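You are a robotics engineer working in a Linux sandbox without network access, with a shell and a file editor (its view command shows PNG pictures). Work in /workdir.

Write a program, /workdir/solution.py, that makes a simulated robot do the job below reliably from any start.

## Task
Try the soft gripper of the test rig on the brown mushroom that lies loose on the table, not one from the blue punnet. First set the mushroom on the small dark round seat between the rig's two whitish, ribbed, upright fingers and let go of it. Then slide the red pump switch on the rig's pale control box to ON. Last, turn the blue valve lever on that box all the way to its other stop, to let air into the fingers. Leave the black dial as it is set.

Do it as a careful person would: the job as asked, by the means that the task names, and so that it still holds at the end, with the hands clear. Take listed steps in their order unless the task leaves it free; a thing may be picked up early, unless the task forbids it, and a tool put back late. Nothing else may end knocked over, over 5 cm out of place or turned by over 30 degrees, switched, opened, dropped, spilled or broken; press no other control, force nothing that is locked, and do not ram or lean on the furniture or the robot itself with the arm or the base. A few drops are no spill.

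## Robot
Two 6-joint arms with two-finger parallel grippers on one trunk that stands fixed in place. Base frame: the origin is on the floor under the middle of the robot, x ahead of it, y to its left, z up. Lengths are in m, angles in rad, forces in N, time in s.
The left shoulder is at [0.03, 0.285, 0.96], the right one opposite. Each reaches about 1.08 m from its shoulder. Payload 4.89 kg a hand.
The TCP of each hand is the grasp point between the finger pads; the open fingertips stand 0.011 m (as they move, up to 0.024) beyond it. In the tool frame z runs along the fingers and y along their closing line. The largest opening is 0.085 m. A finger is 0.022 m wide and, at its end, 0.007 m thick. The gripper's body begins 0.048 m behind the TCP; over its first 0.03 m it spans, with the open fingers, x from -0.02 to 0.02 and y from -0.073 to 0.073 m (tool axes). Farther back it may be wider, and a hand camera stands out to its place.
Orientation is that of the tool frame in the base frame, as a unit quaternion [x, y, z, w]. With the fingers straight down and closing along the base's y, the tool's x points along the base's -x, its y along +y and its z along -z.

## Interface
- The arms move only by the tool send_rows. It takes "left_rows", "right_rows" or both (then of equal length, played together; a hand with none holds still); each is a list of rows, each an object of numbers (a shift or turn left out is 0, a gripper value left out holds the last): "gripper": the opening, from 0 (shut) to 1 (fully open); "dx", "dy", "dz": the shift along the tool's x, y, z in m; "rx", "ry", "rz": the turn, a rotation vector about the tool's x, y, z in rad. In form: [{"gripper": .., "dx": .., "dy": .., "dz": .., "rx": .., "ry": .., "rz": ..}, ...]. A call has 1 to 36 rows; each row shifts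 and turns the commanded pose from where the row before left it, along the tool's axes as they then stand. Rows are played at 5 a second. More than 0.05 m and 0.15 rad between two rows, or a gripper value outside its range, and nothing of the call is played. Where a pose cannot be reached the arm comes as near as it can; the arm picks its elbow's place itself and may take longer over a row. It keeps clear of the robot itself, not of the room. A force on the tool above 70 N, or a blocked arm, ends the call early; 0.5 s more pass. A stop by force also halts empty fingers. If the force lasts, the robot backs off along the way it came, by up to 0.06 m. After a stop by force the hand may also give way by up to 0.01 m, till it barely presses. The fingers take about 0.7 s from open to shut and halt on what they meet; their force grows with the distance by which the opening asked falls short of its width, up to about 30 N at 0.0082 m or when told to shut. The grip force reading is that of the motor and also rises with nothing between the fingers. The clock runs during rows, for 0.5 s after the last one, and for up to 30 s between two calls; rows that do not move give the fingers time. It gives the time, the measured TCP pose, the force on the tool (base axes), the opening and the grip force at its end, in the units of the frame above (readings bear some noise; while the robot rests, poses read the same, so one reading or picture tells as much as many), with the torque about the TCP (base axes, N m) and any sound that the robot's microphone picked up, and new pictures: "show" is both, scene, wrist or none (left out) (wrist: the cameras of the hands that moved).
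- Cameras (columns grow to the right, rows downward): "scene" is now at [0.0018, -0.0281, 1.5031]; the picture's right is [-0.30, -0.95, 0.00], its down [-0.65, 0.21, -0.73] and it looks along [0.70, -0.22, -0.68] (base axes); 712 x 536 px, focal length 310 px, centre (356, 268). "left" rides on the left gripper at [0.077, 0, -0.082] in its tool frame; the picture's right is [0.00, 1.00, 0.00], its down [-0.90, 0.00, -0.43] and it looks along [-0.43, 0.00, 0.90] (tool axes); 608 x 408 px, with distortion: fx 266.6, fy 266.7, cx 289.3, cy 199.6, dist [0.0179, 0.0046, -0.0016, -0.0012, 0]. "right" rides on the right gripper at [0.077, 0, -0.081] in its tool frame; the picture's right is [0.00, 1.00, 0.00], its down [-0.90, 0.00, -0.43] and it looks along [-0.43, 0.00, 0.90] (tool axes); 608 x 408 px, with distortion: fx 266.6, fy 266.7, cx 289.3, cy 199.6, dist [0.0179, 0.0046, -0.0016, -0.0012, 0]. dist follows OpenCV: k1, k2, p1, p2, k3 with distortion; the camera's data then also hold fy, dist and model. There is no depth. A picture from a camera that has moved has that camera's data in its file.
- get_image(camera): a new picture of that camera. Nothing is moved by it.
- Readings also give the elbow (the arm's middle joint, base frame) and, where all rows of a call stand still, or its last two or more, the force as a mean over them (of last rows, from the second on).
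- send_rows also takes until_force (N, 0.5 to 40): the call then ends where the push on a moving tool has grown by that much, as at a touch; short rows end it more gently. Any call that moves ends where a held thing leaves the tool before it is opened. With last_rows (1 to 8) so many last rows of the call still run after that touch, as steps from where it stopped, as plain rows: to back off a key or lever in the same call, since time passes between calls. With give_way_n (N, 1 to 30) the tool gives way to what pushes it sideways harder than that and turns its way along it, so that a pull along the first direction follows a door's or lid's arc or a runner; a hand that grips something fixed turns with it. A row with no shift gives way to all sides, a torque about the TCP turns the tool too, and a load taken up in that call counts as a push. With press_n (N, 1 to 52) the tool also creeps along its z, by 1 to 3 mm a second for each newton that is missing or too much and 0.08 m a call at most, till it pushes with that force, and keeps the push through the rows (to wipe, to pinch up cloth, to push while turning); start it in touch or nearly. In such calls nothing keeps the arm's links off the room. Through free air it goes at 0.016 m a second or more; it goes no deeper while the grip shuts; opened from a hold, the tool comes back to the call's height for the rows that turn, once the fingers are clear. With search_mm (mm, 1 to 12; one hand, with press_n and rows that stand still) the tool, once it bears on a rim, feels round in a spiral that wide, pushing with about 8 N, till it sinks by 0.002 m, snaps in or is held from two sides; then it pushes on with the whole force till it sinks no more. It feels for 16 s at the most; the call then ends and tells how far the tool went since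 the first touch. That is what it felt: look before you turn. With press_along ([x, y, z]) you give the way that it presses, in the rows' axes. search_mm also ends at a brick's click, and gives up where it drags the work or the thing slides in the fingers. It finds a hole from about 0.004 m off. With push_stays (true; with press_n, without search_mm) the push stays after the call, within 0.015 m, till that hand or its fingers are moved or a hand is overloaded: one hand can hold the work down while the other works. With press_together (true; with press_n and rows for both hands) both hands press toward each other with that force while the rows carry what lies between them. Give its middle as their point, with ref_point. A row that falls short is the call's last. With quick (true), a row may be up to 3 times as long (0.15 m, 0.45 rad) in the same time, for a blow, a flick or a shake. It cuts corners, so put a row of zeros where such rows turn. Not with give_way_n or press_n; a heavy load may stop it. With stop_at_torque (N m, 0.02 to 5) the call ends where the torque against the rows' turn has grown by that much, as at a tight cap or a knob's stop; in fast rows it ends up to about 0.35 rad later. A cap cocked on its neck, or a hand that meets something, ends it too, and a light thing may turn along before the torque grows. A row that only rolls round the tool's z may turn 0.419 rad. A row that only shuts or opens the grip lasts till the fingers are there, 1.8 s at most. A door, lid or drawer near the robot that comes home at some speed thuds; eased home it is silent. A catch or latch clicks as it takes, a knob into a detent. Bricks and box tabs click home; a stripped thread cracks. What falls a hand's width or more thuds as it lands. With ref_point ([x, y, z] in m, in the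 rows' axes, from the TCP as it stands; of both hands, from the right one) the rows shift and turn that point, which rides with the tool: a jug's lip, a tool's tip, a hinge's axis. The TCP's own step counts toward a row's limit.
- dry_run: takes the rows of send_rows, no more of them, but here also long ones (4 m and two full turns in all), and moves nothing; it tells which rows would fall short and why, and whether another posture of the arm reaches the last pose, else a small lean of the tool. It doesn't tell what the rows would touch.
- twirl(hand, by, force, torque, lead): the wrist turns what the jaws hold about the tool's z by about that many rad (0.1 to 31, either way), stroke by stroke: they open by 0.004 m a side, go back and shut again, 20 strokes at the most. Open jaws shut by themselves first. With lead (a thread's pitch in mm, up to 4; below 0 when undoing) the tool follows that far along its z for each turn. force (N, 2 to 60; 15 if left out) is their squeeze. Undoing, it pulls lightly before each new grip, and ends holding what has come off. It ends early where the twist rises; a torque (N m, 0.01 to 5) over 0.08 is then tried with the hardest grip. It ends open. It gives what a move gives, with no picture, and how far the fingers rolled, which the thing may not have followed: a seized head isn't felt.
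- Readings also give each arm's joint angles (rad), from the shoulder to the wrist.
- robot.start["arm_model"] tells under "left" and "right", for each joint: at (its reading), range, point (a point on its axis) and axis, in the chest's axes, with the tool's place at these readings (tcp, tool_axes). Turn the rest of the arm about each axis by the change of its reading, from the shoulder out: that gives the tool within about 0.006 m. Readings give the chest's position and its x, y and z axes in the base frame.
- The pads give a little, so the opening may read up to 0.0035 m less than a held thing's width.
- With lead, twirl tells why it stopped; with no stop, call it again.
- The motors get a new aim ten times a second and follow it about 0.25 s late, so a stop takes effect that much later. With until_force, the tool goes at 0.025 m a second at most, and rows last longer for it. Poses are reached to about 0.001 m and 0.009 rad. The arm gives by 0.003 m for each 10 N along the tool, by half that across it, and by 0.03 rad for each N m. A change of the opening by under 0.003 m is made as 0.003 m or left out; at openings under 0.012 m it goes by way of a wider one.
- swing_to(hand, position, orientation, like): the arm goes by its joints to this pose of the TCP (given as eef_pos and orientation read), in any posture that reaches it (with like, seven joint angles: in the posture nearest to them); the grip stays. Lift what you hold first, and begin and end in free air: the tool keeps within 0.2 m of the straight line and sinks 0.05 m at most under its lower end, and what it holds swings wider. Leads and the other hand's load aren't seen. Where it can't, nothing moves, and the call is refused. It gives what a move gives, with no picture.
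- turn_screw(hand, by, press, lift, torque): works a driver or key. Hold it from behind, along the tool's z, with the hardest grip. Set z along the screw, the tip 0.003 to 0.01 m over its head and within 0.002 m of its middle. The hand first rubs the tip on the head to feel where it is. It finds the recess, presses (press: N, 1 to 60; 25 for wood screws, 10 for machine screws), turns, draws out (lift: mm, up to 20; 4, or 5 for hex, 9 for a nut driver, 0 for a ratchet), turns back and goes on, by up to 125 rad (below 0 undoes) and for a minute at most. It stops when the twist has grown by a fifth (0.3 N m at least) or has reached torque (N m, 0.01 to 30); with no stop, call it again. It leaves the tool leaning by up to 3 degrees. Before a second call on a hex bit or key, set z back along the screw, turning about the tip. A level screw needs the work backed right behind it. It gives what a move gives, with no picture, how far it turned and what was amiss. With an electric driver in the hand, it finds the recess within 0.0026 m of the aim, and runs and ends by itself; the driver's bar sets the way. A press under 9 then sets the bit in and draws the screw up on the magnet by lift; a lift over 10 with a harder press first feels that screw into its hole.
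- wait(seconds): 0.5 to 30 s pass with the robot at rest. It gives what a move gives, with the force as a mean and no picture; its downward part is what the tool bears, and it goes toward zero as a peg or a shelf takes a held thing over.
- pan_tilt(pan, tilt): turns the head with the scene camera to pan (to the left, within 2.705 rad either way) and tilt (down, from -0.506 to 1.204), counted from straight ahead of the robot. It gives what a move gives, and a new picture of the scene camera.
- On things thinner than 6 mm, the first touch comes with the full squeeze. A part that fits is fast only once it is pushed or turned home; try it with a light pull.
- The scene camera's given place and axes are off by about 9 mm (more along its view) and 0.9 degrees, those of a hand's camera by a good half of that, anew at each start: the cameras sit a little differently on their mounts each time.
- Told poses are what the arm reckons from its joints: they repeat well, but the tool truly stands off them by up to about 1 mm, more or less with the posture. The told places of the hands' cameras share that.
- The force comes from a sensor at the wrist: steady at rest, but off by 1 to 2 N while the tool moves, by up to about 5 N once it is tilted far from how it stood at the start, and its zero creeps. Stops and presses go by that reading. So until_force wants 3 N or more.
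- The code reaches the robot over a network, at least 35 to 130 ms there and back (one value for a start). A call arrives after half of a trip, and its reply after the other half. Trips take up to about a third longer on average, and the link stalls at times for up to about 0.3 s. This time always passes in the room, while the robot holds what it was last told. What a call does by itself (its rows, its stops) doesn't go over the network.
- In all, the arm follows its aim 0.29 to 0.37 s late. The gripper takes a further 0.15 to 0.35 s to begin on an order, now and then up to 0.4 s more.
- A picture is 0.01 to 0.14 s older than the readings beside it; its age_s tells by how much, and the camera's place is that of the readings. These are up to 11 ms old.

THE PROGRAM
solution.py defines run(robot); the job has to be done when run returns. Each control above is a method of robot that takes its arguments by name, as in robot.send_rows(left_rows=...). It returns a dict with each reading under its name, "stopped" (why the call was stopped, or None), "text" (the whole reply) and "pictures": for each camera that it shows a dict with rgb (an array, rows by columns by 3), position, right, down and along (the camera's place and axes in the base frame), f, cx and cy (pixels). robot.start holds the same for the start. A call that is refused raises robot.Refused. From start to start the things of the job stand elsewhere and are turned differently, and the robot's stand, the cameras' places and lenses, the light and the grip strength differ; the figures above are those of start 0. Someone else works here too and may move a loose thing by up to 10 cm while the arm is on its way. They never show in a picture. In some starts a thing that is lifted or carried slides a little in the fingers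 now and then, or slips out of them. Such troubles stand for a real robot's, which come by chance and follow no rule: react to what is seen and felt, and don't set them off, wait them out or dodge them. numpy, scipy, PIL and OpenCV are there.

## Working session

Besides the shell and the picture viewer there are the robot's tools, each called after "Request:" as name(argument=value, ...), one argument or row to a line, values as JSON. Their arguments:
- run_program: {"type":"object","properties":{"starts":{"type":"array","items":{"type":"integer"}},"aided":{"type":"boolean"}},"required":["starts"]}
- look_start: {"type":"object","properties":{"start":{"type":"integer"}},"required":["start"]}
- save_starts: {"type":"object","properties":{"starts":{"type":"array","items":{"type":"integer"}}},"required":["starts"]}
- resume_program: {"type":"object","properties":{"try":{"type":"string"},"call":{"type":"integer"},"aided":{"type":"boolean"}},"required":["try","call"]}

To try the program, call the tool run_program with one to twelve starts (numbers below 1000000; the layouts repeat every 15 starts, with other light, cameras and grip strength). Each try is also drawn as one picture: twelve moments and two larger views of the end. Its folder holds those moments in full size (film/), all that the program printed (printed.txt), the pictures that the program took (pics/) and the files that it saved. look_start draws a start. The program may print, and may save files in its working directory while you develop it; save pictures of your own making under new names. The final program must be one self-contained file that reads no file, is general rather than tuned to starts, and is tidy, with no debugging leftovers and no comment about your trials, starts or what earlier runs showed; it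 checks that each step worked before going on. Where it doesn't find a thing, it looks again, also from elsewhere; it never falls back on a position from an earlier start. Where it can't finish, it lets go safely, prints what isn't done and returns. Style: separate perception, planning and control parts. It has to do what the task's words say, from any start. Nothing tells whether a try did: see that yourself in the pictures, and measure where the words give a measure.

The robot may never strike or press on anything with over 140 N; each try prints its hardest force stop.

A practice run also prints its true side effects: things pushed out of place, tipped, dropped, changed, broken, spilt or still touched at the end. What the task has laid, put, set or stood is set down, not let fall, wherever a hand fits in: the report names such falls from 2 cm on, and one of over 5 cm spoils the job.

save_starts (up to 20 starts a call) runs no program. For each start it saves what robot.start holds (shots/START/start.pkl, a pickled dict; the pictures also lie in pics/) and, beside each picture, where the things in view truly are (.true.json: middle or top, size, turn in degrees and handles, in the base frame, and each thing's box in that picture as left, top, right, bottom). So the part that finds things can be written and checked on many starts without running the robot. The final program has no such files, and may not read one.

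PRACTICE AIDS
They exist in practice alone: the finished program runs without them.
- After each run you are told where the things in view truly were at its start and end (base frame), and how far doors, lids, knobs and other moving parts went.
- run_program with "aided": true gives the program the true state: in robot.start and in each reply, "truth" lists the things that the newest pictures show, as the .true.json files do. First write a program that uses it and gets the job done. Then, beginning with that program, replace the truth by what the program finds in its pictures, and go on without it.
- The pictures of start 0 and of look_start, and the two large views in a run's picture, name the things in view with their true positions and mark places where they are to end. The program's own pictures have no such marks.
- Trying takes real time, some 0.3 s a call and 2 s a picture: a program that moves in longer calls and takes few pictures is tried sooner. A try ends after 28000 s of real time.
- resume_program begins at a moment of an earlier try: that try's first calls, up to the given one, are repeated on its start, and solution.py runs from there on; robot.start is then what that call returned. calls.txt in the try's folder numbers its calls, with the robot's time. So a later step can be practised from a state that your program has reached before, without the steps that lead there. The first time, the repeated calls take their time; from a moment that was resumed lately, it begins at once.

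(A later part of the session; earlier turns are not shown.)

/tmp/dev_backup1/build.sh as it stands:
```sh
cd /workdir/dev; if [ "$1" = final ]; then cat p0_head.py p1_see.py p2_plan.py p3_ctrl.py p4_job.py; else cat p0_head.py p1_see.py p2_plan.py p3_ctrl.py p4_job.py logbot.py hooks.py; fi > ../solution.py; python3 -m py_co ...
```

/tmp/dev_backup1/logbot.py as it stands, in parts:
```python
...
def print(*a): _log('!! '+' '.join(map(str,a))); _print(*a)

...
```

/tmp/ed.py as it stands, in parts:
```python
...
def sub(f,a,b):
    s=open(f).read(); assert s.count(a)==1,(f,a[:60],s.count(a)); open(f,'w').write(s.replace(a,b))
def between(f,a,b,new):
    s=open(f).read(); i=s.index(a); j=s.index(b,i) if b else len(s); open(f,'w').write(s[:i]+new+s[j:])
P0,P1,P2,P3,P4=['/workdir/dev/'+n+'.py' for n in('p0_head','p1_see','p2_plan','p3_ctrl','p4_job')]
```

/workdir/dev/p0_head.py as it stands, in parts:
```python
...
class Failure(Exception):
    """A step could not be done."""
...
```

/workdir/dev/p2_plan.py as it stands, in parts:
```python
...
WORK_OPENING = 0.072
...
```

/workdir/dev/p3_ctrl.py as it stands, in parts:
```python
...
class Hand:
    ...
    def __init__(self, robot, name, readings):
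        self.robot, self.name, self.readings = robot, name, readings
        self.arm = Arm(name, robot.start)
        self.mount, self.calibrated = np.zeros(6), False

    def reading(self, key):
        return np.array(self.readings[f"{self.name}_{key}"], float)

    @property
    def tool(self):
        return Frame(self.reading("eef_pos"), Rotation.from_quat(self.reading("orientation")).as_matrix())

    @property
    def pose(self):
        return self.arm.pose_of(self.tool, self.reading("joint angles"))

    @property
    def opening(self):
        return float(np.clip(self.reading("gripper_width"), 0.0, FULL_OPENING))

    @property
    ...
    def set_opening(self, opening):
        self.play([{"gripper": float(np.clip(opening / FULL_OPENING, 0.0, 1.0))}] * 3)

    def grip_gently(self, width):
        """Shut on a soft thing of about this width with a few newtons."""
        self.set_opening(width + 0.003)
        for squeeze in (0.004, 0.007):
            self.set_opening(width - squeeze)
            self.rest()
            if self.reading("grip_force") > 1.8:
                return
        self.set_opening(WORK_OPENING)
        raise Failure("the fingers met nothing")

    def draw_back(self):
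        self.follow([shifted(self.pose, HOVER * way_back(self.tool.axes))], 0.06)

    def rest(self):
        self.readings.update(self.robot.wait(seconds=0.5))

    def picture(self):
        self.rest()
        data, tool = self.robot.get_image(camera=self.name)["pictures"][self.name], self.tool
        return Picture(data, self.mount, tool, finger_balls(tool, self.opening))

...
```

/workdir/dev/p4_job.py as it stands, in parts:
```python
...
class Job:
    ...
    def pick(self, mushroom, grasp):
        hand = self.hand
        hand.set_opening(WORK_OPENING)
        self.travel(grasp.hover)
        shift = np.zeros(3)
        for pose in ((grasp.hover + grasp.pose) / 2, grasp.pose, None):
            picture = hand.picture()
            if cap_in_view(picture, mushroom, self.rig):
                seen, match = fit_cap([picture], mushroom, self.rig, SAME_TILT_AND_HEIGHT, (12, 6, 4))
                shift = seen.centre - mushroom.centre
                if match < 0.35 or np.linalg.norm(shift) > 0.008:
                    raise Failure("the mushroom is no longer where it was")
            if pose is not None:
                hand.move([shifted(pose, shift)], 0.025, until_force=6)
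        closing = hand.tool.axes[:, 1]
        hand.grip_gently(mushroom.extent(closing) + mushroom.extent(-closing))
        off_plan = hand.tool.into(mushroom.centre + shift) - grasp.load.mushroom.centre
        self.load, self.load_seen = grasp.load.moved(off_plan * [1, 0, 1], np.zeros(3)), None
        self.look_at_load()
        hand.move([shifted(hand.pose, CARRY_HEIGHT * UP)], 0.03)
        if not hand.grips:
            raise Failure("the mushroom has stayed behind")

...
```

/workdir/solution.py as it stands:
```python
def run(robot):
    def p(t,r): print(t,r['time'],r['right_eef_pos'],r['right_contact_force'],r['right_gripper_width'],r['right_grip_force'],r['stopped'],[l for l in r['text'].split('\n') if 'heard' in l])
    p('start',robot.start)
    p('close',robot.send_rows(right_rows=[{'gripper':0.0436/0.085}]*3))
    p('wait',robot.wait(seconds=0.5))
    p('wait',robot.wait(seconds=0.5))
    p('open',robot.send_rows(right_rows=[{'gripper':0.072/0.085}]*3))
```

Request:
resume_program(
  try="011_start28",
  call=41,
)

```text
start 28: the program ran to its end; ended at 94 s after 4 calls; force stops 0; side effects: none; picture: runs/012_start28/film.png
truly, at the start (base frame, m): brown mushroom middle [1.023, 0.027, 0.819], turned -4.0 degrees; seat between the soft fingers top [0.668, 0.032, 0.853], turned 135.0 degrees; air pump switch middle [0.609, -0.138, 0.897], slid to 0.0 (shut 0.0, open 0.016); air valve middle [0.505, -0.046, 0.901], turned to -50.0 degrees (shut -50.0, open 50.0); tester lever middle [0.578, 0.268, 1.122], turned to -0.0 degrees (shut 0.0, open 90.0); force gauge middle [0.678, 0.296, 1.042], slid to -0.0 (shut 0.0, open 0.065); right soft finger tip middle [0.636, 0.064, 0.908], turned to -0.0 degrees (shut 0.0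, open 40.0); finger rig plug middle [0.37, 0.052, 0.915], turned 135.0 degrees; right soft finger upper link middle [0.635, 0.065, 0.885], turned to -0.1 degrees (shut 0.0, open 40.0); right soft finger lower link middle [0.635, 0.065, 0.862], turned to -0.1 degrees (shut 0.0, open 40.0); right soft finger root middle [0.635, 0.065, 0.839], turned to -0.2 degrees (shut 0.0, open 40.0); left soft finger tip middle [0.701, -0.001, 0.908], turned to -0.0 degrees (shut 0.0, open 40.0); finger rig cord middle [0.426, 0.056, 0.818]; left soft finger upper link middle [0.701, -0.001, 0.885], turned to -0.1 degrees (shut 0.0, open 40.0); pressure regulator middle [0.553, -0.091, 0.898], turned to 120.0 degrees (shut 0.0, open 270.0); air hose middle [0.587, 0.014, 0.821]
truly, at the end (base frame, m): brown mushroom middle [0.949, -0.028, 0.818], turned -15.0 degrees; seat between the soft fingers top [0.668, 0.032, 0.853], turned 135.0 degrees; air pump switch middle [0.609, -0.138, 0.897], slid to 0.0 (shut 0.0, open 0.016); air valve middle [0.505, -0.046, 0.901], turned to -50.0 degrees (shut -50.0, open 50.0); left soft finger root middle [0.701, -0.001, 0.839], turned to -0.2 degrees (shut 0.0, open 40.0); left soft finger lower link middle [0.701, -0.001, 0.862], turned to -0.1 degrees (shut 0.0, open 40.0); left soft finger upper link middle [0.701, -0.001, 0.885], turned to -0.1 degrees (shut 0.0, open 40.0); left soft finger tip middle [0.701, -0.001, 0.908], turned to -0.0 degrees (shut 0.0, open 40.0); right soft finger root middle [0.635, 0.065, 0.839], turned to -0.2 degrees (shut 0.0, open 40.0); right soft finger lower link middle [0.635, 0.065, 0.862], turned to -0.1 degrees (shut 0.0, open 40.0); small foam sheet middle [0.804, -0.322, 0.802], turned 135.0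 degrees; right soft finger upper link middle [0.635, 0.065, 0.885], turned to -0.1 degrees (shut 0.0, open 40.0); right soft finger tip middle [0.636, 0.064, 0.908], turned to -0.0 degrees (shut 0.0, open 40.0); air hose middle [0.587, 0.014, 0.821]; lime middle [1.232, -0.27, 0.824]; tester lever middle [0.578, 0.268, 1.122], turned to -0.0 degrees (shut 0.0, open 90.0)
truly, parts that move: air pump switch slides from 0 (shut) to 16 (open) mm: 0 at the start, 0 to 0 on the way, 0 at the end; air valve turns from -50 (shut) to 50 (open) degrees: -50 at the start, -50 to -50 on the way, -50 at the end; tester lever turns from 0 (shut) to 90 (open) degrees: -0 at the start, -0 to -0 on the way, -0 at the end; force gauge slides from 0 (shut) to 65 (open) mm: -0 at the start, -0 to -0 on the way, -0 at the end; right soft finger tip turns from 0 (shut) to 40 (open) degrees: -0 at the start, -0 to -0 on the way, -0 at the end; right soft finger upper link turns from 0 (shut) to 40 (open) degrees: -0.1 at the start, -0.1 to -0.1 on the way, -0.1 at the end; right soft finger lower link turns from 0 (shut) to 40 (open) degrees: -0.1 at the start, -0.1 to -0.1 on the way, -0.1 at the end; right soft finger root turns from 0 (shut) to 40 (open) degrees: -0.2 at the start, -0.2 to -0.2 on the way, -0.2 at the end
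start 88.0 [0.9473, -0.0291, 0.8279] [-1.2, -0.2, 0.1] 0.0512 0.2 None []
close 90.1 [0.947, -0.0292, 0.8279] [-0.6, 0.4, -0.1] 0.0515 1.9 stopped in row 3 (right hand): the held thing left the tool; the commanded pose is now the measured one []
wait 91.2 [0.947, -0.0292, 0.8281] [-0.9, 0.2, 0.3] 0.0445 0.9 None []
wait 92.3 [0.947, -0.0292, 0.8281] [-0.6, 0.4, 0.2] 0.0445 1.0 None []
open 94.2 [0.947, -0.0292, 0.8281] [-0.8, 0.0, 0.1] 0.0725 0.1 None []
```

```bash
cd /workdir; cat > dev/x1.py <<'E'
import numpy as np, cv2
def width(robot):
    im=robot.get_image(camera='right')['pictures']['right']['rgb'].astype(float)
    im=cv2.GaussianBlur(im,(0,0),1.2)
    red=(im[...,0]+3)/(im[...,1]+3)
    return im,red
def run(robot):
    def p(t,r): print(t,r['time'],r['right_contact_force'],r['right_gripper_width'],r['right_grip_force'],(r['stopped'] or '')[:60]); return r
    def g(w): return p(f'g{w}',robot.send_rows(right_rows=[{'gripper':w/0.085}]*3))
    def w(): return p('wait',robot.wait(seconds=0.5))
    width(robot)
    for c in SEQ:
        g(0.0506); g(c); w(); w(); g(0.072); width(robot)
E
(cat dev/x1.py; echo "SEQ=[0.0436]*6") > solution.py
```

```text
(no output)
```

Request:
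resume_program(
  try="011_start28",
  call=40,
)

```text
start 28: the program ran to its end; ended at 134 s after 37 calls; force stops 0; side effects: mushroom broken; picture: runs/013_start28/film.png
truly, at the start (base frame, m): brown mushroom middle [1.023, 0.027, 0.819], turned -4.0 degrees; seat between the soft fingers top [0.668, 0.032, 0.853], turned 135.0 degrees; air pump switch middle [0.609, -0.138, 0.897], slid to 0.0 (shut 0.0, open 0.016); air valve middle [0.505, -0.046, 0.901], turned to -50.0 degrees (shut -50.0, open 50.0); tester lever middle [0.578, 0.268, 1.122], turned to -0.0 degrees (shut 0.0, open 90.0); force gauge middle [0.678, 0.296, 1.042], slid to -0.0 (shut 0.0, open 0.065); right soft finger tip middle [0.636, 0.064, 0.908], turned to -0.0 degrees (shut 0.0, open 40.0); finger rig plug middle [0.37, 0.052, 0.915], turned 135.0 degrees; right soft finger upper link middle [0.635, 0.065, 0.885], turned to -0.1 degrees (shut 0.0, open 40.0); right soft finger lower link middle [0.635, 0.065, 0.862], turned to -0.1 degrees (shut 0.0, open 40.0); right soft finger root middle [0.635, 0.065, 0.839], turned to -0.2 degrees (shut 0.0, open 40.0); left soft finger tip middle [0.701, -0.001, 0.908], turned to -0.0 degrees (shut 0.0, open 40.0); finger rig cord middle [0.426, 0.056, 0.818]; left soft finger upper link middle [0.701, -0.001, 0.885], turned to -0.1 degrees (shut 0.0, open 40.0); pressure regulator middle [0.553, -0.091, 0.898], turned to 120.0 degrees (shut 0.0, open 270.0); air hose middle [0.587, 0.014, 0.821]
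truly, at the end (base frame, m): brown mushroom middle [0.949, -0.028, 0.818], turned -15.0 degrees; seat between the soft fingers top [0.668, 0.032, 0.853], turned 135.0 degrees; air pump switch middle [0.609, -0.138, 0.897], slid to 0.0 (shut 0.0, open 0.016); air valve middle [0.505, -0.046, 0.901], turned to -50.0 degrees (shut -50.0, open 50.0); left soft finger root middle [0.701, -0.001, 0.839], turned to -0.2 degrees (shut 0.0, open 40.0); left soft finger lower link middle [0.701, -0.001, 0.862], turned to -0.1 degrees (shut 0.0, open 40.0); left soft finger upper link middle [0.701, -0.001, 0.885], turned to -0.1 degrees (shut 0.0, open 40.0); left soft finger tip middle [0.701, -0.001, 0.908], turned to -0.0 degrees (shut 0.0, open 40.0); right soft finger root middle [0.635, 0.065, 0.839], turned to -0.2 degrees (shut 0.0, open 40.0); right soft finger lower link middle [0.635, 0.065, 0.862], turned to -0.1 degrees (shut 0.0, open 40.0); small foam sheet middle [0.804, -0.322, 0.802], turned 135.0 degrees; right soft finger upper link middle [0.635, 0.065, 0.885], turned to -0.1 degrees (shut 0.0, open 40.0); right soft finger tip middle [0.636, 0.064, 0.908], turned to -0.0 degrees (shut 0.0, open 40.0); air hose middle [0.587, 0.014, 0.821]; tester lever middle [0.578, 0.268, 1.122], turned to -0.0 degrees (shut 0.0, open 90.0); lime middle [1.232, -0.27, 0.824]
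truly, parts that move: air pump switch slides from 0 (shut) to 16 (open) mm: 0 at the start, 0 to 0 on the way, 0 at the end; air valve turns from -50 (shut) to 50 (open) degrees: -50 at the start, -50 to -50 on the way, -50 at the end; tester lever turns from 0 (shut) to 90 (open) degrees: -0 at the start, -0 to -0 on the way, -0 at the end; force gauge slides from 0 (shut) to 65 (open) mm: -0 at the start, -0 to -0 on the way, -0 at the end; right soft finger tip turns from 0 (shut) to 40 (open) degrees: -0 at the start, -0 to -0 on the way, -0 at the end; right soft finger upper link turns from 0 (shut) to 40 (open) degrees: -0.1 at the start, -0.1 to -0.1 on the way, -0.1 at the end; right soft finger lower link turns from 0 (shut) to 40 (open) degrees: -0.1 at the start, -0.1 to -0.1 on the way, -0.1 at the end; right soft finger root turns from 0 (shut) to 40 (open) degrees: -0.2 at the start, -0.2 to -0.2 on the way, -0.2 at the end
g0.0506 88.1 [-1.4, 0.3, 0.3] 0.0512 0.1 
g0.0436 90.1 [-1.2, 0.5, 0.1] 0.0527 0.0 stopped in row 3 (right hand): the held thing left the tool;
wait 91.2 [-1.2, 0.2, 0.4] 0.0445 1.0 
wait 92.4 [-1.0, 0.2, 0.0] 0.0445 0.4 
g0.072 94.3 [-1.0, 0.5, 0.2] 0.0725 0.0 
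g0.0506 96.3 [-0.8, 0.7, -0.2] 0.0512 0.1 
g0.0436 97.9 [-1.2, 0.1, -0.3] 0.0447 0.5 
wait 99.0 [-1.1, 0.3, 0.3] 0.0445 0.5 
wait 100.1 [-1.0, 0.2, 0.1] 0.0445 0.8 
g0.072 102.0 [-1.2, 0.3, 0.0] 0.0725 0.0 
g0.0506 104.1 [-1.0, 0.2, 0.1] 0.0505 0.1 
g0.0436 105.6 [-1.0, 0.0, 0.3] 0.0445 1.2 
wait 106.7 [-1.2, 0.2, 0.4] 0.0445 1.6 
wait 107.8 [-0.9, 0.6, 0.4] 0.0445 1.5 
g0.072 109.8 [-1.0, 0.4, -0.2] 0.072 0.0 
g0.0506 111.6 [-1.0, 0.3, 0.0] 0.0508 0.0 
g0.0436 113.3 [-0.9, 0.0, 0.2] 0.0445 1.3 
wait 114.5 [-0.8, 0.2, 0.1] 0.0445 0.8 
wait 115.6 [-1.0, 0.5, 0.0] 0.0445 0.9 
g0.072 117.7 [-1.0, 0.2, 0.4] 0.072 0.0 
g0.0506 119.5 [-1.1, 0.0, 0.1] 0.0512 0.0 
g0.0436 121.5 [-1.2, 0.2, 0.0] 0.0473 0.0 stopped in row 3 (right hand): the held thing left the tool;
wait 122.6 [-1.2, 0.0, 0.1] 0.0445 0.0 
wait 123.7 [-1.2, 0.5, 0.0] 0.0445 0.0 
g0.072 125.6 [-1.0, 0.3, 0.4] 0.0725 0.1 
g0.0506 127.5 [-1.1, 0.2, 0.1] 0.0505 0.0 
g0.0436 129.2 [-1.0, 0.2, 0.3] 0.044 0.7 
wait 130.3 [-0.7, 0.1, 0.2] 0.044 0.7 
wait 131.5 [-0.9, 0.4, 0.3] 0.044 0.8 
g0.072 133.4 [-1.4, 0.3, -0.1] 0.0725 0.1
```

```bash
cd /workdir; ls runs/013_start28/pics/*right.png; cat > dev/x2.py <<'E'
import sys,glob,cv2,numpy as np
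fs=sorted(glob.glob(f'runs/{sys.argv[1]}/pics/*right.png'))
ims=[cv2.rotate(cv2.imread(f),cv2.ROTATE_180)[30:230,200:440] for f in fs]
for im in ims:
    b=cv2.GaussianBlur(im.astype(float),(0,0),1.0); m=(b[...,2]+3)/(b[...,1]+3)>1.5
    m=cv2.morphologyEx(m.astype(np.uint8),cv2.MORPH_OPEN,np.ones((3,3)))
    print(m.sum(axis=1).max(),end=' ')
while len(ims)%4: ims.append(ims[0]*0)
M=np.vstack([np.hstack(ims[k:k+4]) for k in range(0,len(ims),4)])
cv2.imwrite('/tmp/x.png',(255*(M/255.)**0.6).astype(np.uint8))
E
python3 dev/x2.py 013_start28
```

```text
runs/013_start28/pics/053_right.png
runs/013_start28/pics/054_right.png
runs/013_start28/pics/062_right.png
runs/013_start28/pics/069_right.png
runs/013_start28/pics/076_right.png
runs/013_start28/pics/084_right.png
runs/013_start28/pics/091_right.png
runs/013_start28/pics/098_right.png
110 110 102 102 102 102 101 101 
```

View /tmp/x.png

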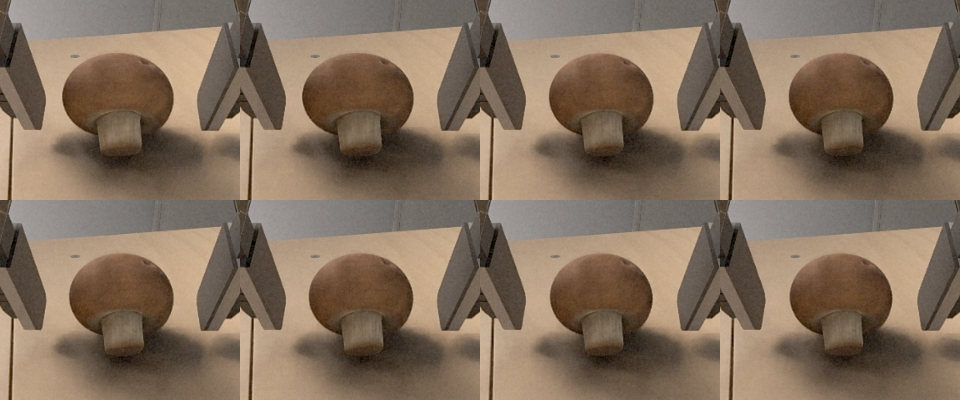

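```bash
cd /workdir; sed -i 's/g(0.0506); g(c); w(); w();/g(c+0.0035); g(c); w();/' dev/x1.py; (cat dev/x1.py; echo "SEQ=[0.047,0.047,0.046,0.046,0.046,0.046,0.045,0.045,0.045,0.045,0.045]") > solution.py
```

```text
(no output)
```

Request:
resume_program(
  try="011_start28",
  call=40,
)

```text
start 28: the program ran to its end; ended at 155 s after 56 calls; force stops 0; side effects: none; picture: runs/014_start28/film.png
truly, at the start (base frame, m): brown mushroom middle [1.023, 0.027, 0.819], turned -4.0 degrees; seat between the soft fingers top [0.668, 0.032, 0.853], turned 135.0 degrees; air pump switch middle [0.609, -0.138, 0.897], slid to 0.0 (shut 0.0, open 0.016); air valve middle [0.505, -0.046, 0.901], turned to -50.0 degrees (shut -50.0, open 50.0); tester lever middle [0.578, 0.268, 1.122], turned to -0.0 degrees (shut 0.0, open 90.0); force gauge middle [0.678, 0.296, 1.042], slid to -0.0 (shut 0.0, open 0.065); right soft finger tip middle [0.636, 0.064, 0.908], turned to -0.0 degrees (shut 0.0, open 40.0); finger rig plug middle [0.37, 0.052, 0.915], turned 135.0 degrees; right soft finger upper link middle [0.635, 0.065, 0.885], turned to -0.1 degrees (shut 0.0, open 40.0); right soft finger lower link middle [0.635, 0.065, 0.862], turned to -0.1 degrees (shut 0.0, open 40.0); right soft finger root middle [0.635, 0.065, 0.839], turned to -0.2 degrees (shut 0.0, open 40.0); left soft finger tip middle [0.701, -0.001, 0.908], turned to -0.0 degrees (shut 0.0, open 40.0); finger rig cord middle [0.426, 0.056, 0.818]; left soft finger upper link middle [0.701, -0.001, 0.885], turned to -0.1 degrees (shut 0.0, open 40.0); pressure regulator middle [0.553, -0.091, 0.898], turned to 120.0 degrees (shut 0.0, open 270.0); air hose middle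 [0.587, 0.014, 0.821]
truly, at the end (base frame, m): brown mushroom middle [0.949, -0.028, 0.818], turned -15.0 degrees; seat between the soft fingers top [0.668, 0.032, 0.853], turned 135.0 degrees; air pump switch middle [0.609, -0.138, 0.897], slid to 0.0 (shut 0.0, open 0.016); air valve middle [0.505, -0.046, 0.901], turned to -50.0 degrees (shut -50.0, open 50.0); left soft finger root middle [0.701, -0.001, 0.839], turned to -0.2 degrees (shut 0.0, open 40.0); left soft finger lower link middle [0.701, -0.001, 0.862], turned to -0.1 degrees (shut 0.0, open 40.0); left soft finger upper link middle [0.701, -0.001, 0.885], turned to -0.1 degrees (shut 0.0, open 40.0); left soft finger tip middle [0.701, -0.001, 0.908], turned to -0.0 degrees (shut 0.0, open 40.0); right soft finger root middle [0.635, 0.065, 0.839], turned to -0.2 degrees (shut 0.0, open 40.0); right soft finger lower link middle [0.635, 0.065, 0.862], turned to -0.1 degrees (shut 0.0, open 40.0); small foam sheet middle [0.804, -0.322, 0.802], turned 135.0 degrees; right soft finger upper link middle [0.635, 0.065, 0.885], turned to -0.1 degrees (shut 0.0, open 40.0); right soft finger tip middle [0.636, 0.064, 0.908], turned to -0.0 degrees (shut 0.0, open 40.0); air hose middle [0.587, 0.014, 0.821]; tester lever middle [0.578, 0.268, 1.122], turned to -0.0 degrees (shut 0.0, open 90.0); lime middle [1.232, -0.27, 0.824]
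truly, parts that move: air pump switch slides from 0 (shut) to 16 (open) mm: 0 at the start, 0 to 0 on the way, 0 at the end; air valve turns from -50 (shut) to 50 (open) degrees: -50 at the start, -50 to -50 on the way, -50 at the end; tester lever turns from 0 (shut) to 90 (open) degrees: -0 at the start, -0 to -0 on the way, -0 at the end; force gauge slides from 0 (shut) to 65 (open) mm: -0 at the start, -0 to -0 on the way, -0 at the end; right soft finger tip turns from 0 (shut) to 40 (open) degrees: -0 at the start, -0 to -0 on the way, -0 at the end; right soft finger upper link turns from 0 (shut) to 40 (open) degrees: -0.1 at the start, -0.1 to -0.1 on the way, -0.1 at the end; right soft finger lower link turns from 0 (shut) to 40 (open) degrees: -0.1 at the start, -0.1 to -0.1 on the way, -0.1 at the end; right soft finger root turns from 0 (shut) to 40 (open) degrees: -0.2 at the start, -0.2 to -0.2 on the way, -0.2 at the end
g0.0505 88.0 [-1.2, 0.2, 0.1] 0.0505 0.1 
g0.047 89.4 [-1.0, 0.6, 0.2] 0.0473 0.6 
wait 90.5 [-0.9, 0.1, 0.2] 0.0473 0.1 
g0.072 92.2 [-1.0, 0.1, 0.2] 0.0725 0.2 
g0.0505 94.3 [-1.1, 0.5, 0.2] 0.0505 0.1 
g0.047 95.6 [-1.1, 0.2, 0.1] 0.0475 0.2 
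wait 96.7 [-1.3, 0.3, 0.0] 0.0475 0.1 
g0.072 98.4 [-1.1, 0.2, 0.5] 0.0725 0.1 
g0.0495 100.5 [-1.1, 0.6, 0.0] 0.0495 0.1 
g0.046 102.5 [-1.0, 0.1, 0.1] 0.0465 0.0 stopped in row 3 (right hand): the held thing left the tool;
wait 103.6 [-1.3, 0.3, -0.1] 0.0465 0.0 
g0.072 105.3 [-1.3, 0.3, 0.0] 0.0725 0.1 
g0.0495 107.4 [-1.2, 0.2, -0.2] 0.0495 0.0 
g0.046 108.7 [-1.2, 0.2, -0.2] 0.0465 0.0 
wait 109.8 [-1.2, 0.0, 0.0] 0.0465 0.0 
g0.072 111.7 [-1.1, 0.3, -0.2] 0.0725 0.0 
g0.0495 114.0 [-1.4, 0.3, 0.2] 0.0495 0.1 
g0.046 115.3 [-1.2, 0.2, -0.2] 0.0465 0.0 
wait 116.4 [-1.3, 0.3, 0.2] 0.0465 0.0 
g0.072 118.2 [-1.2, 0.2, -0.1] 0.0725 0.1 
g0.0495 120.2 [-0.9, 0.1, 0.0] 0.0495 0.0 
g0.046 121.5 [-1.0, 0.0, 0.0] 0.0465 0.1 
wait 122.7 [-1.1, 0.1, 0.1] 0.0465 0.1 
g0.072 124.6 [-1.2, 0.1, 0.4] 0.0725 0.0 
g0.0485 126.6 [-1.2, 0.3, -0.3] 0.0485 0.1 
g0.045 128.0 [-1.3, 0.0, 0.2] 0.0455 0.4 
wait 129.1 [-1.4, 0.1, 0.1] 0.0455 0.3 
g0.072 130.8 [-1.1, 0.3, -0.2] 0.0727 0.1 
g0.0485 132.7 [-1.4, 0.2, -0.1] 0.0488 0.0 
g0.045 134.0 [-1.6, 0.2, -0.1] 0.0455 1.4 
wait 135.1 [-1.2, 0.5, 0.5] 0.0455 2.0 
g0.072 136.8 [-1.0, 0.3, -0.1] 0.072 0.0 
g0.0485 138.9 [-1.1, 0.2, -0.1] 0.0493 0.1 
g0.045 140.2 [-1.3, -0.1, 0.0] 0.0455 0.8 
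wait 141.3 [-1.3, 0.0, 0.2] 0.0455 0.8 
g0.072 143.0 [-1.2, 0.0, 0.1] 0.0725 0.1 
g0.0485 144.9 [-1.3, 0.0, -0.1] 0.0485 0.0 
g0.045 146.2 [-1.1, 0.0, 0.3] 0.0455 0.2 
wait 147.3 [-1.6, 0.2, 0.3] 0.0455 0.8 
g0.072 149.1 [-1.2, 0.1, -0.1] 0.0725 0.0 
g0.0485 151.1 [-1.3, -0.1, 0.0] 0.0485 0.0 
g0.045 152.5 [-1.3, -0.1, 0.0] 0.046 0.1 
wait 153.6 [-1.2, -0.1, 0.2] 0.046 0.3 
g0.072 155.3 [-1.5, 0.1, -0.2] 0.0727 0.1
```

```bash
cd /workdir; python3 dev/x2.py 014_start28
```

```text
110 110 109 110 105 106 105 105 106 106 106 106 106 
```

```bash
cd /workdir; python3 - <<'E'
exec(open('/workdir/dev/ed.py').read())
between(P3,'    def grip_gently','    def draw_back','''    def grip_gently(self, width):
        """Shut on a soft thing of about this width, no tighter than it takes to feel it well."""
        for opening in width - np.arange(0.0025, 0.008, 0.0008):
            self.set_opening(opening + 0.0035)
            self.set_opening(opening)
            if self.grip_at_rest() > 1.2:
                return
        self.set_opening(WORK_OPENING)
        raise Failure("the fingers met nothing")

    def grip_at_rest(self):
        forces = []
        for _ in range(2):
            self.rest()
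            forces.append(self.reading("grip_force"))
        return np.mean(forces)

    def grips(self):
        return self.reading("grip_force") > 1.0 or self.grip_at_rest() > 0.45

''')
sub(P3,'''    @property
    def grips(self):
        return self.reading("grip_force") > 0.8

''','')
s=open(P4).read().replace('hand.grips','hand.grips()'); open(P4,'w').write(s)
E
cat dev/ed.py; sed -n '/def set_opening/,/def rest/p' dev/p3_ctrl.py; grep -n "grips" dev/p4_job.py; sh dev/build.sh; for s in 0 1 2 3 4 5 6 7 8 9 10 11 12 13 14 15 16 17 18 19; do grep -h -A12 '"brown mushroom"' shots/$s/pics/*.true.json | tr -d ' \n' | grep -o '"size":[^]]*' | head -1; done | sort | uniq -c
```

```text
import re
def sub(f,a,b):
    s=open(f).read(); assert s.count(a)==1,(f,a[:60],s.count(a)); open(f,'w').write(s.replace(a,b))
def between(f,a,b,new):
    s=open(f).read(); i=s.index(a); j=s.index(b,i) if b else len(s); open(f,'w').write(s[:i]+new+s[j:])
P0,P1,P2,P3,P4=['/workdir/dev/'+n+'.py' for n in('p0_head','p1_see','p2_plan','p3_ctrl','p4_job')]
    def set_opening(self, opening):
        self.play([{"gripper": float(np.clip(opening / FULL_OPENING, 0.0, 1.0))}] * 3)

    def grip_gently(self, width):
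        """Shut on a soft thing of about this width, no tighter than it takes to feel it well."""
        for opening in width - np.arange(0.0025, 0.008, 0.0008):
            self.set_opening(opening + 0.0035)
            self.set_opening(opening)
            if self.grip_at_rest() > 1.2:
                return
        self.set_opening(WORK_OPENING)
        raise Failure("the fingers met nothing")

    def grip_at_rest(self):
        forces = []
        for _ in range(2):
            self.rest()
            forces.append(self.reading("grip_force"))
        return np.mean(forces)

    def grips(self):
        return self.reading("grip_force") > 1.0 or self.grip_at_rest() > 0.45

    def draw_back(self):
        self.follow([shifted(self.pose, HOVER * way_back(self.tool.axes))], 0.06)

    def rest(self):
183:        if not hand.grips():
209:        if not hand.grips() or landing is None:
218:            if not hand.grips():
237:            if hand.grips() and ground_under(hand.tool.origin, self.rig, CAP_RADIUS) > 0:
1520 ../solution.py
     20 "size":[0.049,0.048,0.038
```

```bash
cd /workdir; cat dev/p1_see.py
```

```text
# ======================================================================
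# Perception
# ======================================================================
# A mount is how far a camera really sits off its told place: a shift and a turn in its own axes.

MOUNT_SPREAD = np.array([0.003, 0.003, 0.006, 0.006, 0.006, 0.006])
LEAST_EDGE = {"dark": 0.008, "red": 0.012, "blue": 0.02}


def sight_blocked(eye, points, rig=None, balls=()):
    """Which points are hidden from `eye` by a ball, or by a fixture that they are not part of."""
    points = np.atleast_2d(points)
    hidden = np.zeros(len(points), bool)
    rays = points - eye
    if len(balls):
        offsets = balls[:, :3] - eye
        share = np.clip(rays @ offsets.T / np.sum(rays ** 2, axis=1)[:, None], 0, 1)
        hidden |= np.any(np.linalg.norm(share[..., None] * rays[:, None] - offsets, axis=2) < balls[:, 3], axis=1)
    if rig is not None:
        boxes = np.array(list(FIXTURES.values())).reshape(-1, 3, 2)
        eye, points = rig.into(eye), rig.into(points)
        cuts = (boxes - eye[:, None]) / (points - eye + 1e-12)[:, None, :, None]
        enter, leave = cuts.min(axis=3).max(axis=2), cuts.max(axis=3).min(axis=2)
        own = np.all((points[:, None] > boxes[..., 0] - 0.002) & (points[:, None] < boxes[..., 1] + 0.002), axis=2)
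        hidden |= np.any((enter < leave) & (enter < 1) & (leave > 0) & ~own, axis=1)
    return hidden


def finger_balls(tool, opening):
    """The parts of a gripper that stand in its camera's view, in the base frame."""
    balls = hand_balls(opening)
    balls = balls[balls[:, 0] < 0.03]
    return np.c_[tool.out(balls[:, :3]), balls[:, 3] + 0.0015]


class Picture:
    """One picture with its camera, split into the colour channels that the things stand out in."""

    def __init__(self, data, mount=np.zeros(6), tool=None, in_view=np.zeros((0, 4))):
        self.told = Frame(np.array(data["position"], float), np.c_[data["right"], data["down"], data["along"]])
        self.focal = np.array([data["f"], data.get("fy", data["f"])])
        self.centre = np.array([data["cx"], data["cy"]])
        self.distortion = np.array(data.get("dist", np.zeros(5)), float)
        self.mount, self.tool, self.in_view = mount, tool, in_view
        rgb = cv2.GaussianBlur(np.asarray(data["rgb"], np.float32), (0, 0), 0.7)
        log = np.log(rgb + 10)
        self.size = np.array(rgb.shape[1::-1])
        self.channels = {"dark": -rgb.mean(axis=2) / 255, "dim": -log.mean(axis=2), "light": log.mean(axis=2),
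                         "red": log[..., 0] - log[..., 1], "blue": log[..., 2] - log[..., 0],
                         "green": 2 * log[..., 1] - log[..., 0] - log[..., 2]}

    def camera(self, mount=None):
        mount = self.mount if mount is None else mount
        return Frame(self.told.out(mount[:3]), self.told.axes @ turned(mount[3:]))

    def project(self, points, mount=None):
        local = self.camera(mount).into(points)
        x, y = np.moveaxis(np.clip(local[..., :2] / np.maximum(local[..., 2:], 1e-6), -3, 3), -1, 0)
        k1, k2, p1, p2, k3 = self.distortion
        r2 = x * x + y * y
        gain = 1 + np.polyval([k3, k2, k1, 0], np.minimum(r2, 2.5))
        bent = [x * gain + 2 * p1 * x * y + p2 * (r2 + 2 * x * x), y * gain + 2 * p2 * x * y + p1 * (r2 + 2 * y * y)]
        return np.stack(bent, axis=-1) * self.focal + self.centre

    def holds(self, pixels, border=4):
        return np.all((pixels > border) & (pixels < self.size - 1 - border), axis=-1)

    def shows(self, points, rig=None):
        return self.holds(self.project(points)) & ~sight_blocked(self.camera().origin, points, rig, self.in_view)

    def sample(self, channel, pixels):
        return ndimage.map_coordinates(self.channels[channel], [pixels[..., 1], pixels[..., 0]], order=1, mode="nearest")

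    def at(self, channel, points):
        return self.sample(channel, self.project(points))

    def edges(self, channel, pixels, normals, reach):
        """Along each normal, the nearby place where the channel falls most, and whether it is an edge."""
        steps = np.arange(-reach - 1, reach + 1.25, 0.5)
        lines = pixels[:, None] + steps[:, None] * normals[:, None]
        along = (normals @ [[0, 1], [-1, 0]])[:, None]
        profile = np.mean([self.sample(channel, lines + k * along) for k in (-1.5, 0, 1.5)], axis=0)
        fall = -2 * ndimage.gaussian_filter1d(profile, 1.5, axis=1, order=1, mode="nearest")
        best = np.argmax((fall * np.exp(-0.5 * (steps / (reach + 1)) ** 2))[:, 1:-1], axis=1) + 1
        before, peak, after = (fall[np.arange(len(best)), best + k] for k in (-1, 0, 1))
        offset = steps[best] + 0.25 * np.clip((after - before) / np.maximum(2 * peak - before - after, 1e-9), -2, 2)
        return pixels + offset[:, None] * normals, (peak > LEAST_EDGE[channel]) & (np.abs(offset) < reach)


def outline(picture, part, frame, mount, spacing=3.0):
    """Points round a part's outline (in its own frame), with their outward normals in the picture."""
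    pixels = picture.project(frame.out(part.corners), mount)
    hull = cv2.convexHull(pixels.astype(np.float32), returnPoints=False)[:, 0]
    ring = np.r_[hull, hull[0]]
    sides = np.diff(pixels[ring], axis=0) + 1e-9
    marks = np.r_[0.0, np.cumsum(np.linalg.norm(sides, axis=1))]
    stops = np.linspace(0, marks[-1], int(np.clip(marks[-1] / spacing, 8, 120)), endpoint=False)
    points = np.stack([np.interp(stops, marks, column) for column in part.corners[ring].T], axis=1)
    normals = unit(sides[np.searchsorted(marks, stops, side="right") - 1]) @ [[0, -1], [1, 0]]
    keep = part.shown(points) if part.shown else np.ones(len(points), bool)
    return points[keep], normals[keep]


def fit_outlines(sightings, guess, priors, reaches, rig=None):
    """Adjust numbers until the outlines of parts lie on the edges in pictures.

    A sighting is (picture, parts, locate), where locate(numbers) gives the parts' frame and
    the camera's mount. Returns the numbers, and for each sighting the share of its visible
    outline that lies on an edge.
    """
    numbers = np.array(guess, float)
    for reach in reaches:
        matches = []
        for picture, parts, locate in sightings:
            frame, mount = locate(numbers)
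            pieces = []
            for part in parts:
                points, normals = outline(picture, part, frame, mount)
                world = frame.out(points)
                keep = picture.holds(picture.project(world, mount))
                if frame is not picture.tool:
                    keep &= ~sight_blocked(picture.camera(mount).origin, world, rig, picture.in_view)
                targets, found = picture.edges(part.channel, picture.project(world[keep], mount), normals[keep], reach)
                pieces.append((points[keep], normals[keep], targets, found))
            matches.append([np.concatenate(column) for column in zip(*pieces)])

        def misses(values):
            result = []
            for (picture, _, locate), (points, normals, targets, found) in zip(sightings, matches):
                frame, mount = locate(values)
                result.append(np.sum((picture.project(frame.out(points), mount) - targets) * normals, axis=1)[found])
            return result

        def residuals(values):
            miss, scale = np.concatenate(misses(values)), reach / 4
            return np.r_[np.sign(miss) * np.sqrt(np.log1p((miss / scale) ** 2)), priors(values)]

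        numbers = least_squares(residuals, numbers, x_scale="jac", max_nfev=15).x
    return numbers, [np.sum(np.exp(-(miss / 2) ** 2)) / max(len(match[0]), 15)
                     for miss, match in zip(misses(numbers), matches)]


def guess_mount(pictures):
    """A hand camera's mount, from where its open fingers stand in its pictures."""
    side, depth = np.arange(-0.012, 0.0121, 0.001), np.arange(-0.02, 0.0201, 0.002)
    shifts, score = block(side, side, depth), 0.0
    for picture in pictures:
        points, normals = map(np.concatenate, zip(*(outline(picture, p, picture.tool, np.zeros(6), 6.0) for p in PADS)))
        slope = np.stack(np.gradient(cv2.GaussianBlur(picture.channels["light"], (0, 0), 2.0))[::-1], axis=-1)
        slope /= np.linalg.norm(slope, axis=2, keepdims=True) + 0.03
        pixels = picture.project(picture.tool.out(points) - (shifts @ picture.told.axes.T)[:, None], np.zeros(6))
        columns, rows = np.moveaxis(np.clip(np.round(pixels), 0, picture.size - 1).astype(int), -1, 0)
        score = score + (np.sum(slope[rows, columns] * normals, axis=2) * picture.holds(pixels)).sum(axis=1)
    sightings = [(p, PADS, lambda mount, p=p: (p.tool, mount)) for p in pictures]
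    return fit_outlines(sightings, np.r_[shifts[score.argmax()], 0, 0, 0], lambda m: 2 * m / MOUNT_SPREAD, (5, 3))[0]


def ground_grid(centre, half_size, cell):
    ticks = np.arange(-half_size, half_size, cell)
    return np.stack(np.meshgrid(ticks, ticks, [0.0], indexing="ij"), axis=-1)[:, :, 0] + centre


def disc(diameter):
    return cv2.getStructuringElement(cv2.MORPH_ELLIPSE, (int(diameter) | 1,) * 2)


# Spots that together give the rig away: place, channel, largest size, clear contrast, weight.
RIG_SPOTS = [
    ((0.165, 0.078, 0.097), "red", 0.05, 0.30, 2.0),
    ((0.171, -0.063, 0.101), "blue", 0.06, 0.25, 1.5),
    ((0.168, 0.005, 0.098), "dim", 0.06, 0.70, 1.0),
    ((0.000, 0.000, 0.052), "dim", 0.06, 0.40, 1.0),
    ((0.070, -0.045, 0.021), "blue", 0.03, 0.12, 0.5),
    ((0.000, 0.050, 0.035), "light", 0.07, 0.25, 0.5),
    ((0.000, -0.050, 0.035), "light", 0.07, 0.25, 0.5),
]


def search_rig(picture, centre, half_size, headings, cell=0.004):
    """The place and heading at which the rig's coloured spots match best, and how well (0 to 1)."""
    grid = ground_grid(centre, half_size + 0.2, cell)
    maps = []
    for place, channel, size, contrast, weight in RIG_SPOTS:
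        pixels = picture.project(grid + place[2] * UP)
        spots = cv2.morphologyEx(picture.sample(channel, pixels), cv2.MORPH_TOPHAT, disc(size / cell))
        maps.append(weight * np.tanh(cv2.GaussianBlur(spots * picture.holds(pixels), (0, 0), 0.005 / cell) / contrast))
    rim, best = int(0.2 / cell), (-1.0, None)
    inner = len(grid) - 2 * rim
    for heading in headings:
        starts = rim + np.round(Frame.upright([0, 0, 0], heading).out([s[0] for s in RIG_SPOTS]) / cell).astype(int)
        score = sum(m[i:i + inner, j:j + inner] for m, (i, j, _) in zip(maps, starts))
        i, j = np.unravel_index(score.argmax(), score.shape)
        if score[i, j] > best[0]:
            best = score[i, j], Frame.upright(grid[i + rim, j + rim], heading)
    return best[1], best[0] / sum(s[4] for s in RIG_SPOTS)


def read_control(picture, rig, part, frame_at, settings):
    """The setting at which a moving part's outline matches best, and how well."""
    def contrast(setting):
        frame = frame_at(rig, setting)
        points, normals = outline(picture, part, frame, picture.mount)
        pixels = picture.project(frame.out(points))
        return np.mean(picture.sample(part.channel, pixels - 3 * normals)
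                       - picture.sample(part.channel, pixels + 3 * normals))

    guess = max(settings, key=contrast)
    numbers, shares = fit_outlines([(picture, [part], lambda n: (frame_at(rig, n[0]), picture.mount))], [guess],
                                   lambda n: (n - guess) / np.ptp(settings), (5, 3), rig)
    return numbers[0], shares[0]


def read_switch(picture, rig):
    return read_control(picture, rig, SWITCH, switch_frame, np.linspace(0.0, SWITCH_TRAVEL, 17))


def read_valve(picture, rig):
    return read_control(picture, rig, LEVER, lever_frame, np.linspace(VALVE_VENT, VALVE_FILL, 41))


def rig_from(numbers):
    return Frame.upright(numbers[:3], numbers[3])


def lock_on_rig(pictures, rough):
    """The rig's place whose outlines match best, out of fits begun at several headings."""
    headings = rough.heading + np.radians(np.arange(-12.0, 12.1))
    spotted = [search_rig(p, rough.origin, 0.08, headings, 0.002) for p in pictures]
    dial = max(spotted, key=lambda found: found[1])[0].out([*DIAL, 0.0])
    guesses = [np.r_[dial - turned(heading * UP) @ [*DIAL, 0.0], heading] for heading in headings[::3]]
    sightings = [(p, [part], lambda n, p=p: (rig_from(n), p.mount)) for p in pictures for part in RIG_PARTS]
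    fits = [fit_outlines(sightings, guess, lambda n, guess=guess: (n - guess) / [0.02, 0.02, 0.005, 0.1], (12, 8, 5),
                         rig_from(guess)) for guess in guesses + [np.r_[rough.origin, rough.heading]]]
    return rig_from(max(fits, key=lambda fit: sum(fit[1]))[0])


def measure_rig(pictures, rough):
    """The rig's place and the hand camera's mount from close pictures, and how well most fixed parts match."""
    mount = guess_mount(pictures)
    for picture in pictures:
        picture.mount = mount
    rig = lock_on_rig(pictures, rough)
    travel, angle = (max((read(p, rig) for p in pictures), key=lambda r: r[1])[0] for read in (read_switch, read_valve))
    guess = np.r_[rig.origin, rig.heading, travel, angle, mount]
    sightings = [(p, [part], lambda n: (rig_from(n), n[6:])) for part in RIG_PARTS for p in pictures]
    for p in pictures:
        sightings += [(p, [SWITCH], lambda n: (switch_frame(rig_from(n), n[4]), n[6:])),
                      (p, [LEVER], lambda n: (lever_frame(rig_from(n), n[5]), n[6:])),
                      (p, PADS, lambda n, tool=p.tool: (tool, n[6:]))]
    numbers, shares = fit_outlines(sightings, guess, lambda n: np.r_[(n - guess)[:6] / 0.05, 2 * n[6:] / MOUNT_SPREAD],
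                                   (8, 5, 3, 3), rig)
    by_part = np.reshape(shares[:len(RIG_PARTS) * len(pictures)], (len(RIG_PARTS), -1))
    return rig_from(numbers), numbers[6:], np.median(by_part.mean(axis=1))


def round_spots(picture, channel, centre, half_size, least, cell=0.004):
    """Places where a thing of about a mushroom's size stands out all round, clearest first."""
    grid = ground_grid(centre, half_size + 0.05, cell)
    pixels = picture.project(grid)
    view = picture.sample(channel, pixels)
    fine, cap = cv2.GaussianBlur(view, (0, 0), 0.004 / cell), disc(1.8 * CAP_RADIUS / cell)
    middle = cv2.filter2D(fine, -1, cap / cap.sum())
    ring = np.round(0.042 / cell * circle(12)[:, :2]).astype(int)
    contrast = middle - np.sort([np.roll(fine, shift, axis=(0, 1)) for shift in ring], axis=0)[-3]
    peaks = (contrast == ndimage.maximum_filter(contrast, int(0.05 / cell))) & (contrast > least)
    peaks &= picture.holds(pixels) & np.all(np.abs(grid - centre)[..., :2] < half_size, axis=-1)
    return grid[peaks][np.argsort(-contrast[peaks])]


def bench_spots(picture, rig, channel, least, height=CAP_CENTRE):
    """Round spots that lie in plain view on the part of the bench round the rig."""
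    spots = round_spots(picture, channel, rig.out([-0.1, 0.35, height]), 0.72, least)
    x, y, _ = rig.into(spots).T
    spots = spots[(x > -0.41) & (x < 0.28) & (y > -0.35) & (y < 1.0)]
    boxes = np.array([box for box in FIXTURES.values() if box[5] > 0.04]).reshape(-1, 3, 2)
    local = rig.into(spots)[:, None]
    spots = spots[~np.all((local > boxes[..., 0]) & (local < boxes[..., 1]), axis=2).any(axis=1)]
    return spots[picture.shows(spots, rig)]


def brown_spots(picture, rig, height=CAP_CENTRE):
    """Where a loose mushroom may be: brown, redder and darker than what is round it, and not in anything blue."""
    rim, channels = circle(16), ("red", "blue", "light")
    found = []
    for spot in bench_spots(picture, rig, "red", 0.04, height):
        inside = np.vstack([spot + radius * rim for radius in (0.006, 0.012, 0.018)])
        skin = inside[np.argsort(-picture.at("red", inside))[:len(rim)]]
        red, blue, light = (np.median(picture.at(channel, skin)) for channel in channels)
        ring = picture.project(spot + 0.045 * rim)
        ring = ring[picture.holds(ring)] if picture.holds(ring).any() else ring
        around = {channel: np.percentile(picture.sample(channel, ring), 85) for channel in channels}
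        brown = 0.18 < red < -0.85 * blue
        if brown and red > around["red"] + 0.095 and light < around["light"] - 0.25 and around["blue"] < 0.4:
            found.append(spot)
    return found


def fruit_balls(picture, rig):
    """Balls round the green fruit that lie about, larger where they are seen from afar."""
    spots = bench_spots(picture, rig, "green", 0.25)
    return np.c_[spots, 0.034 + 0.025 * np.linalg.norm(spots - picture.camera().origin, axis=1)]


# How freely a fit may shift and turn the cap, along and about the base axes.
ANY_POSE = np.array([0.01, 0.01, 0.01, 0.15, 0.15, 0.15])
SAME_TILT = np.array([0.01, 0.01, 0.01, 0.005, 0.005, 0.4])
SAME_TILT_AND_HEIGHT = np.array([0.01, 0.01, 0.0002, 0.005, 0.005, 0.1])
GOOD_MATCH = 0.5


def fit_cap(pictures, guess, rig, freedom, reaches=(10, 5, 3)):
    """The mushroom near `guess` whose cap matches the pictures best, and its poorest match."""
    start = guess.frame

    def frame(numbers):
        return Frame(start.origin + numbers[:3], turned(numbers[3:]) @ start.axes)

    sightings = [(p, [CAP], lambda n, p=p: (frame(n), p.mount)) for p in pictures]
    numbers, shares = fit_outlines(sightings, np.zeros(6), lambda n: n / freedom, reaches, rig)
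    return Mushroom(frame(numbers).origin, frame(numbers).axes[:, 2]), min(shares)


def resting_mushroom(pictures, spots, rig):
    """The mushroom that shows as these spots, on its stem, its side or its cap, and how well it matches."""
    across = [np.eye(3) - np.outer(*[unit(spot - p.camera().origin)] * 2) for p, spot in zip(pictures, spots)]
    across[-1] += 1e-3 * np.eye(3)
    centre = np.linalg.solve(sum(across), sum(a @ spot for a, spot in zip(across, spots)))
    centre = fit_cap(pictures, Mushroom(centre, UP), rig, SAME_TILT, (20, 12))[0].centre
    lying = np.cos(LYING_TILT) * UP + np.sin(LYING_TILT) * circle(6)
    fits = [fit_cap(pictures, Mushroom(centre, axis), rig, SAME_TILT) for axis in (UP, *lying)]
    mushroom, match = max(fits, key=lambda fit: fit[1] + 0.08 * fit[0].stands)
    leaning = fit_cap(pictures, mushroom, rig, ANY_POSE)
    if leaning[1] > match + 0.15:
        mushroom, match = leaning
    height = rig.into(mushroom.centre)[2] - ground_under(mushroom.centre, rig)
    if mushroom.stands and height < (CAP_HALF_HEIGHT + CAP_CENTRE) / 2:
        mushroom.axis = -mushroom.axis
    return mushroom, match


def cap_in_view(picture, mushroom, rig):
    return picture.shows(mushroom.frame.out(CAP_RADIUS * circle(12)), rig).mean() > 0.4


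def on_seat(mushroom, rig):
    x, y, z = rig.into(mushroom.centre)
    return np.hypot(x, y) < 0.6 * SEAT_RADIUS and CAP_HALF_HEIGHT - 0.005 < z - SEAT_TOP < CAP_CENTRE + 0.005
```

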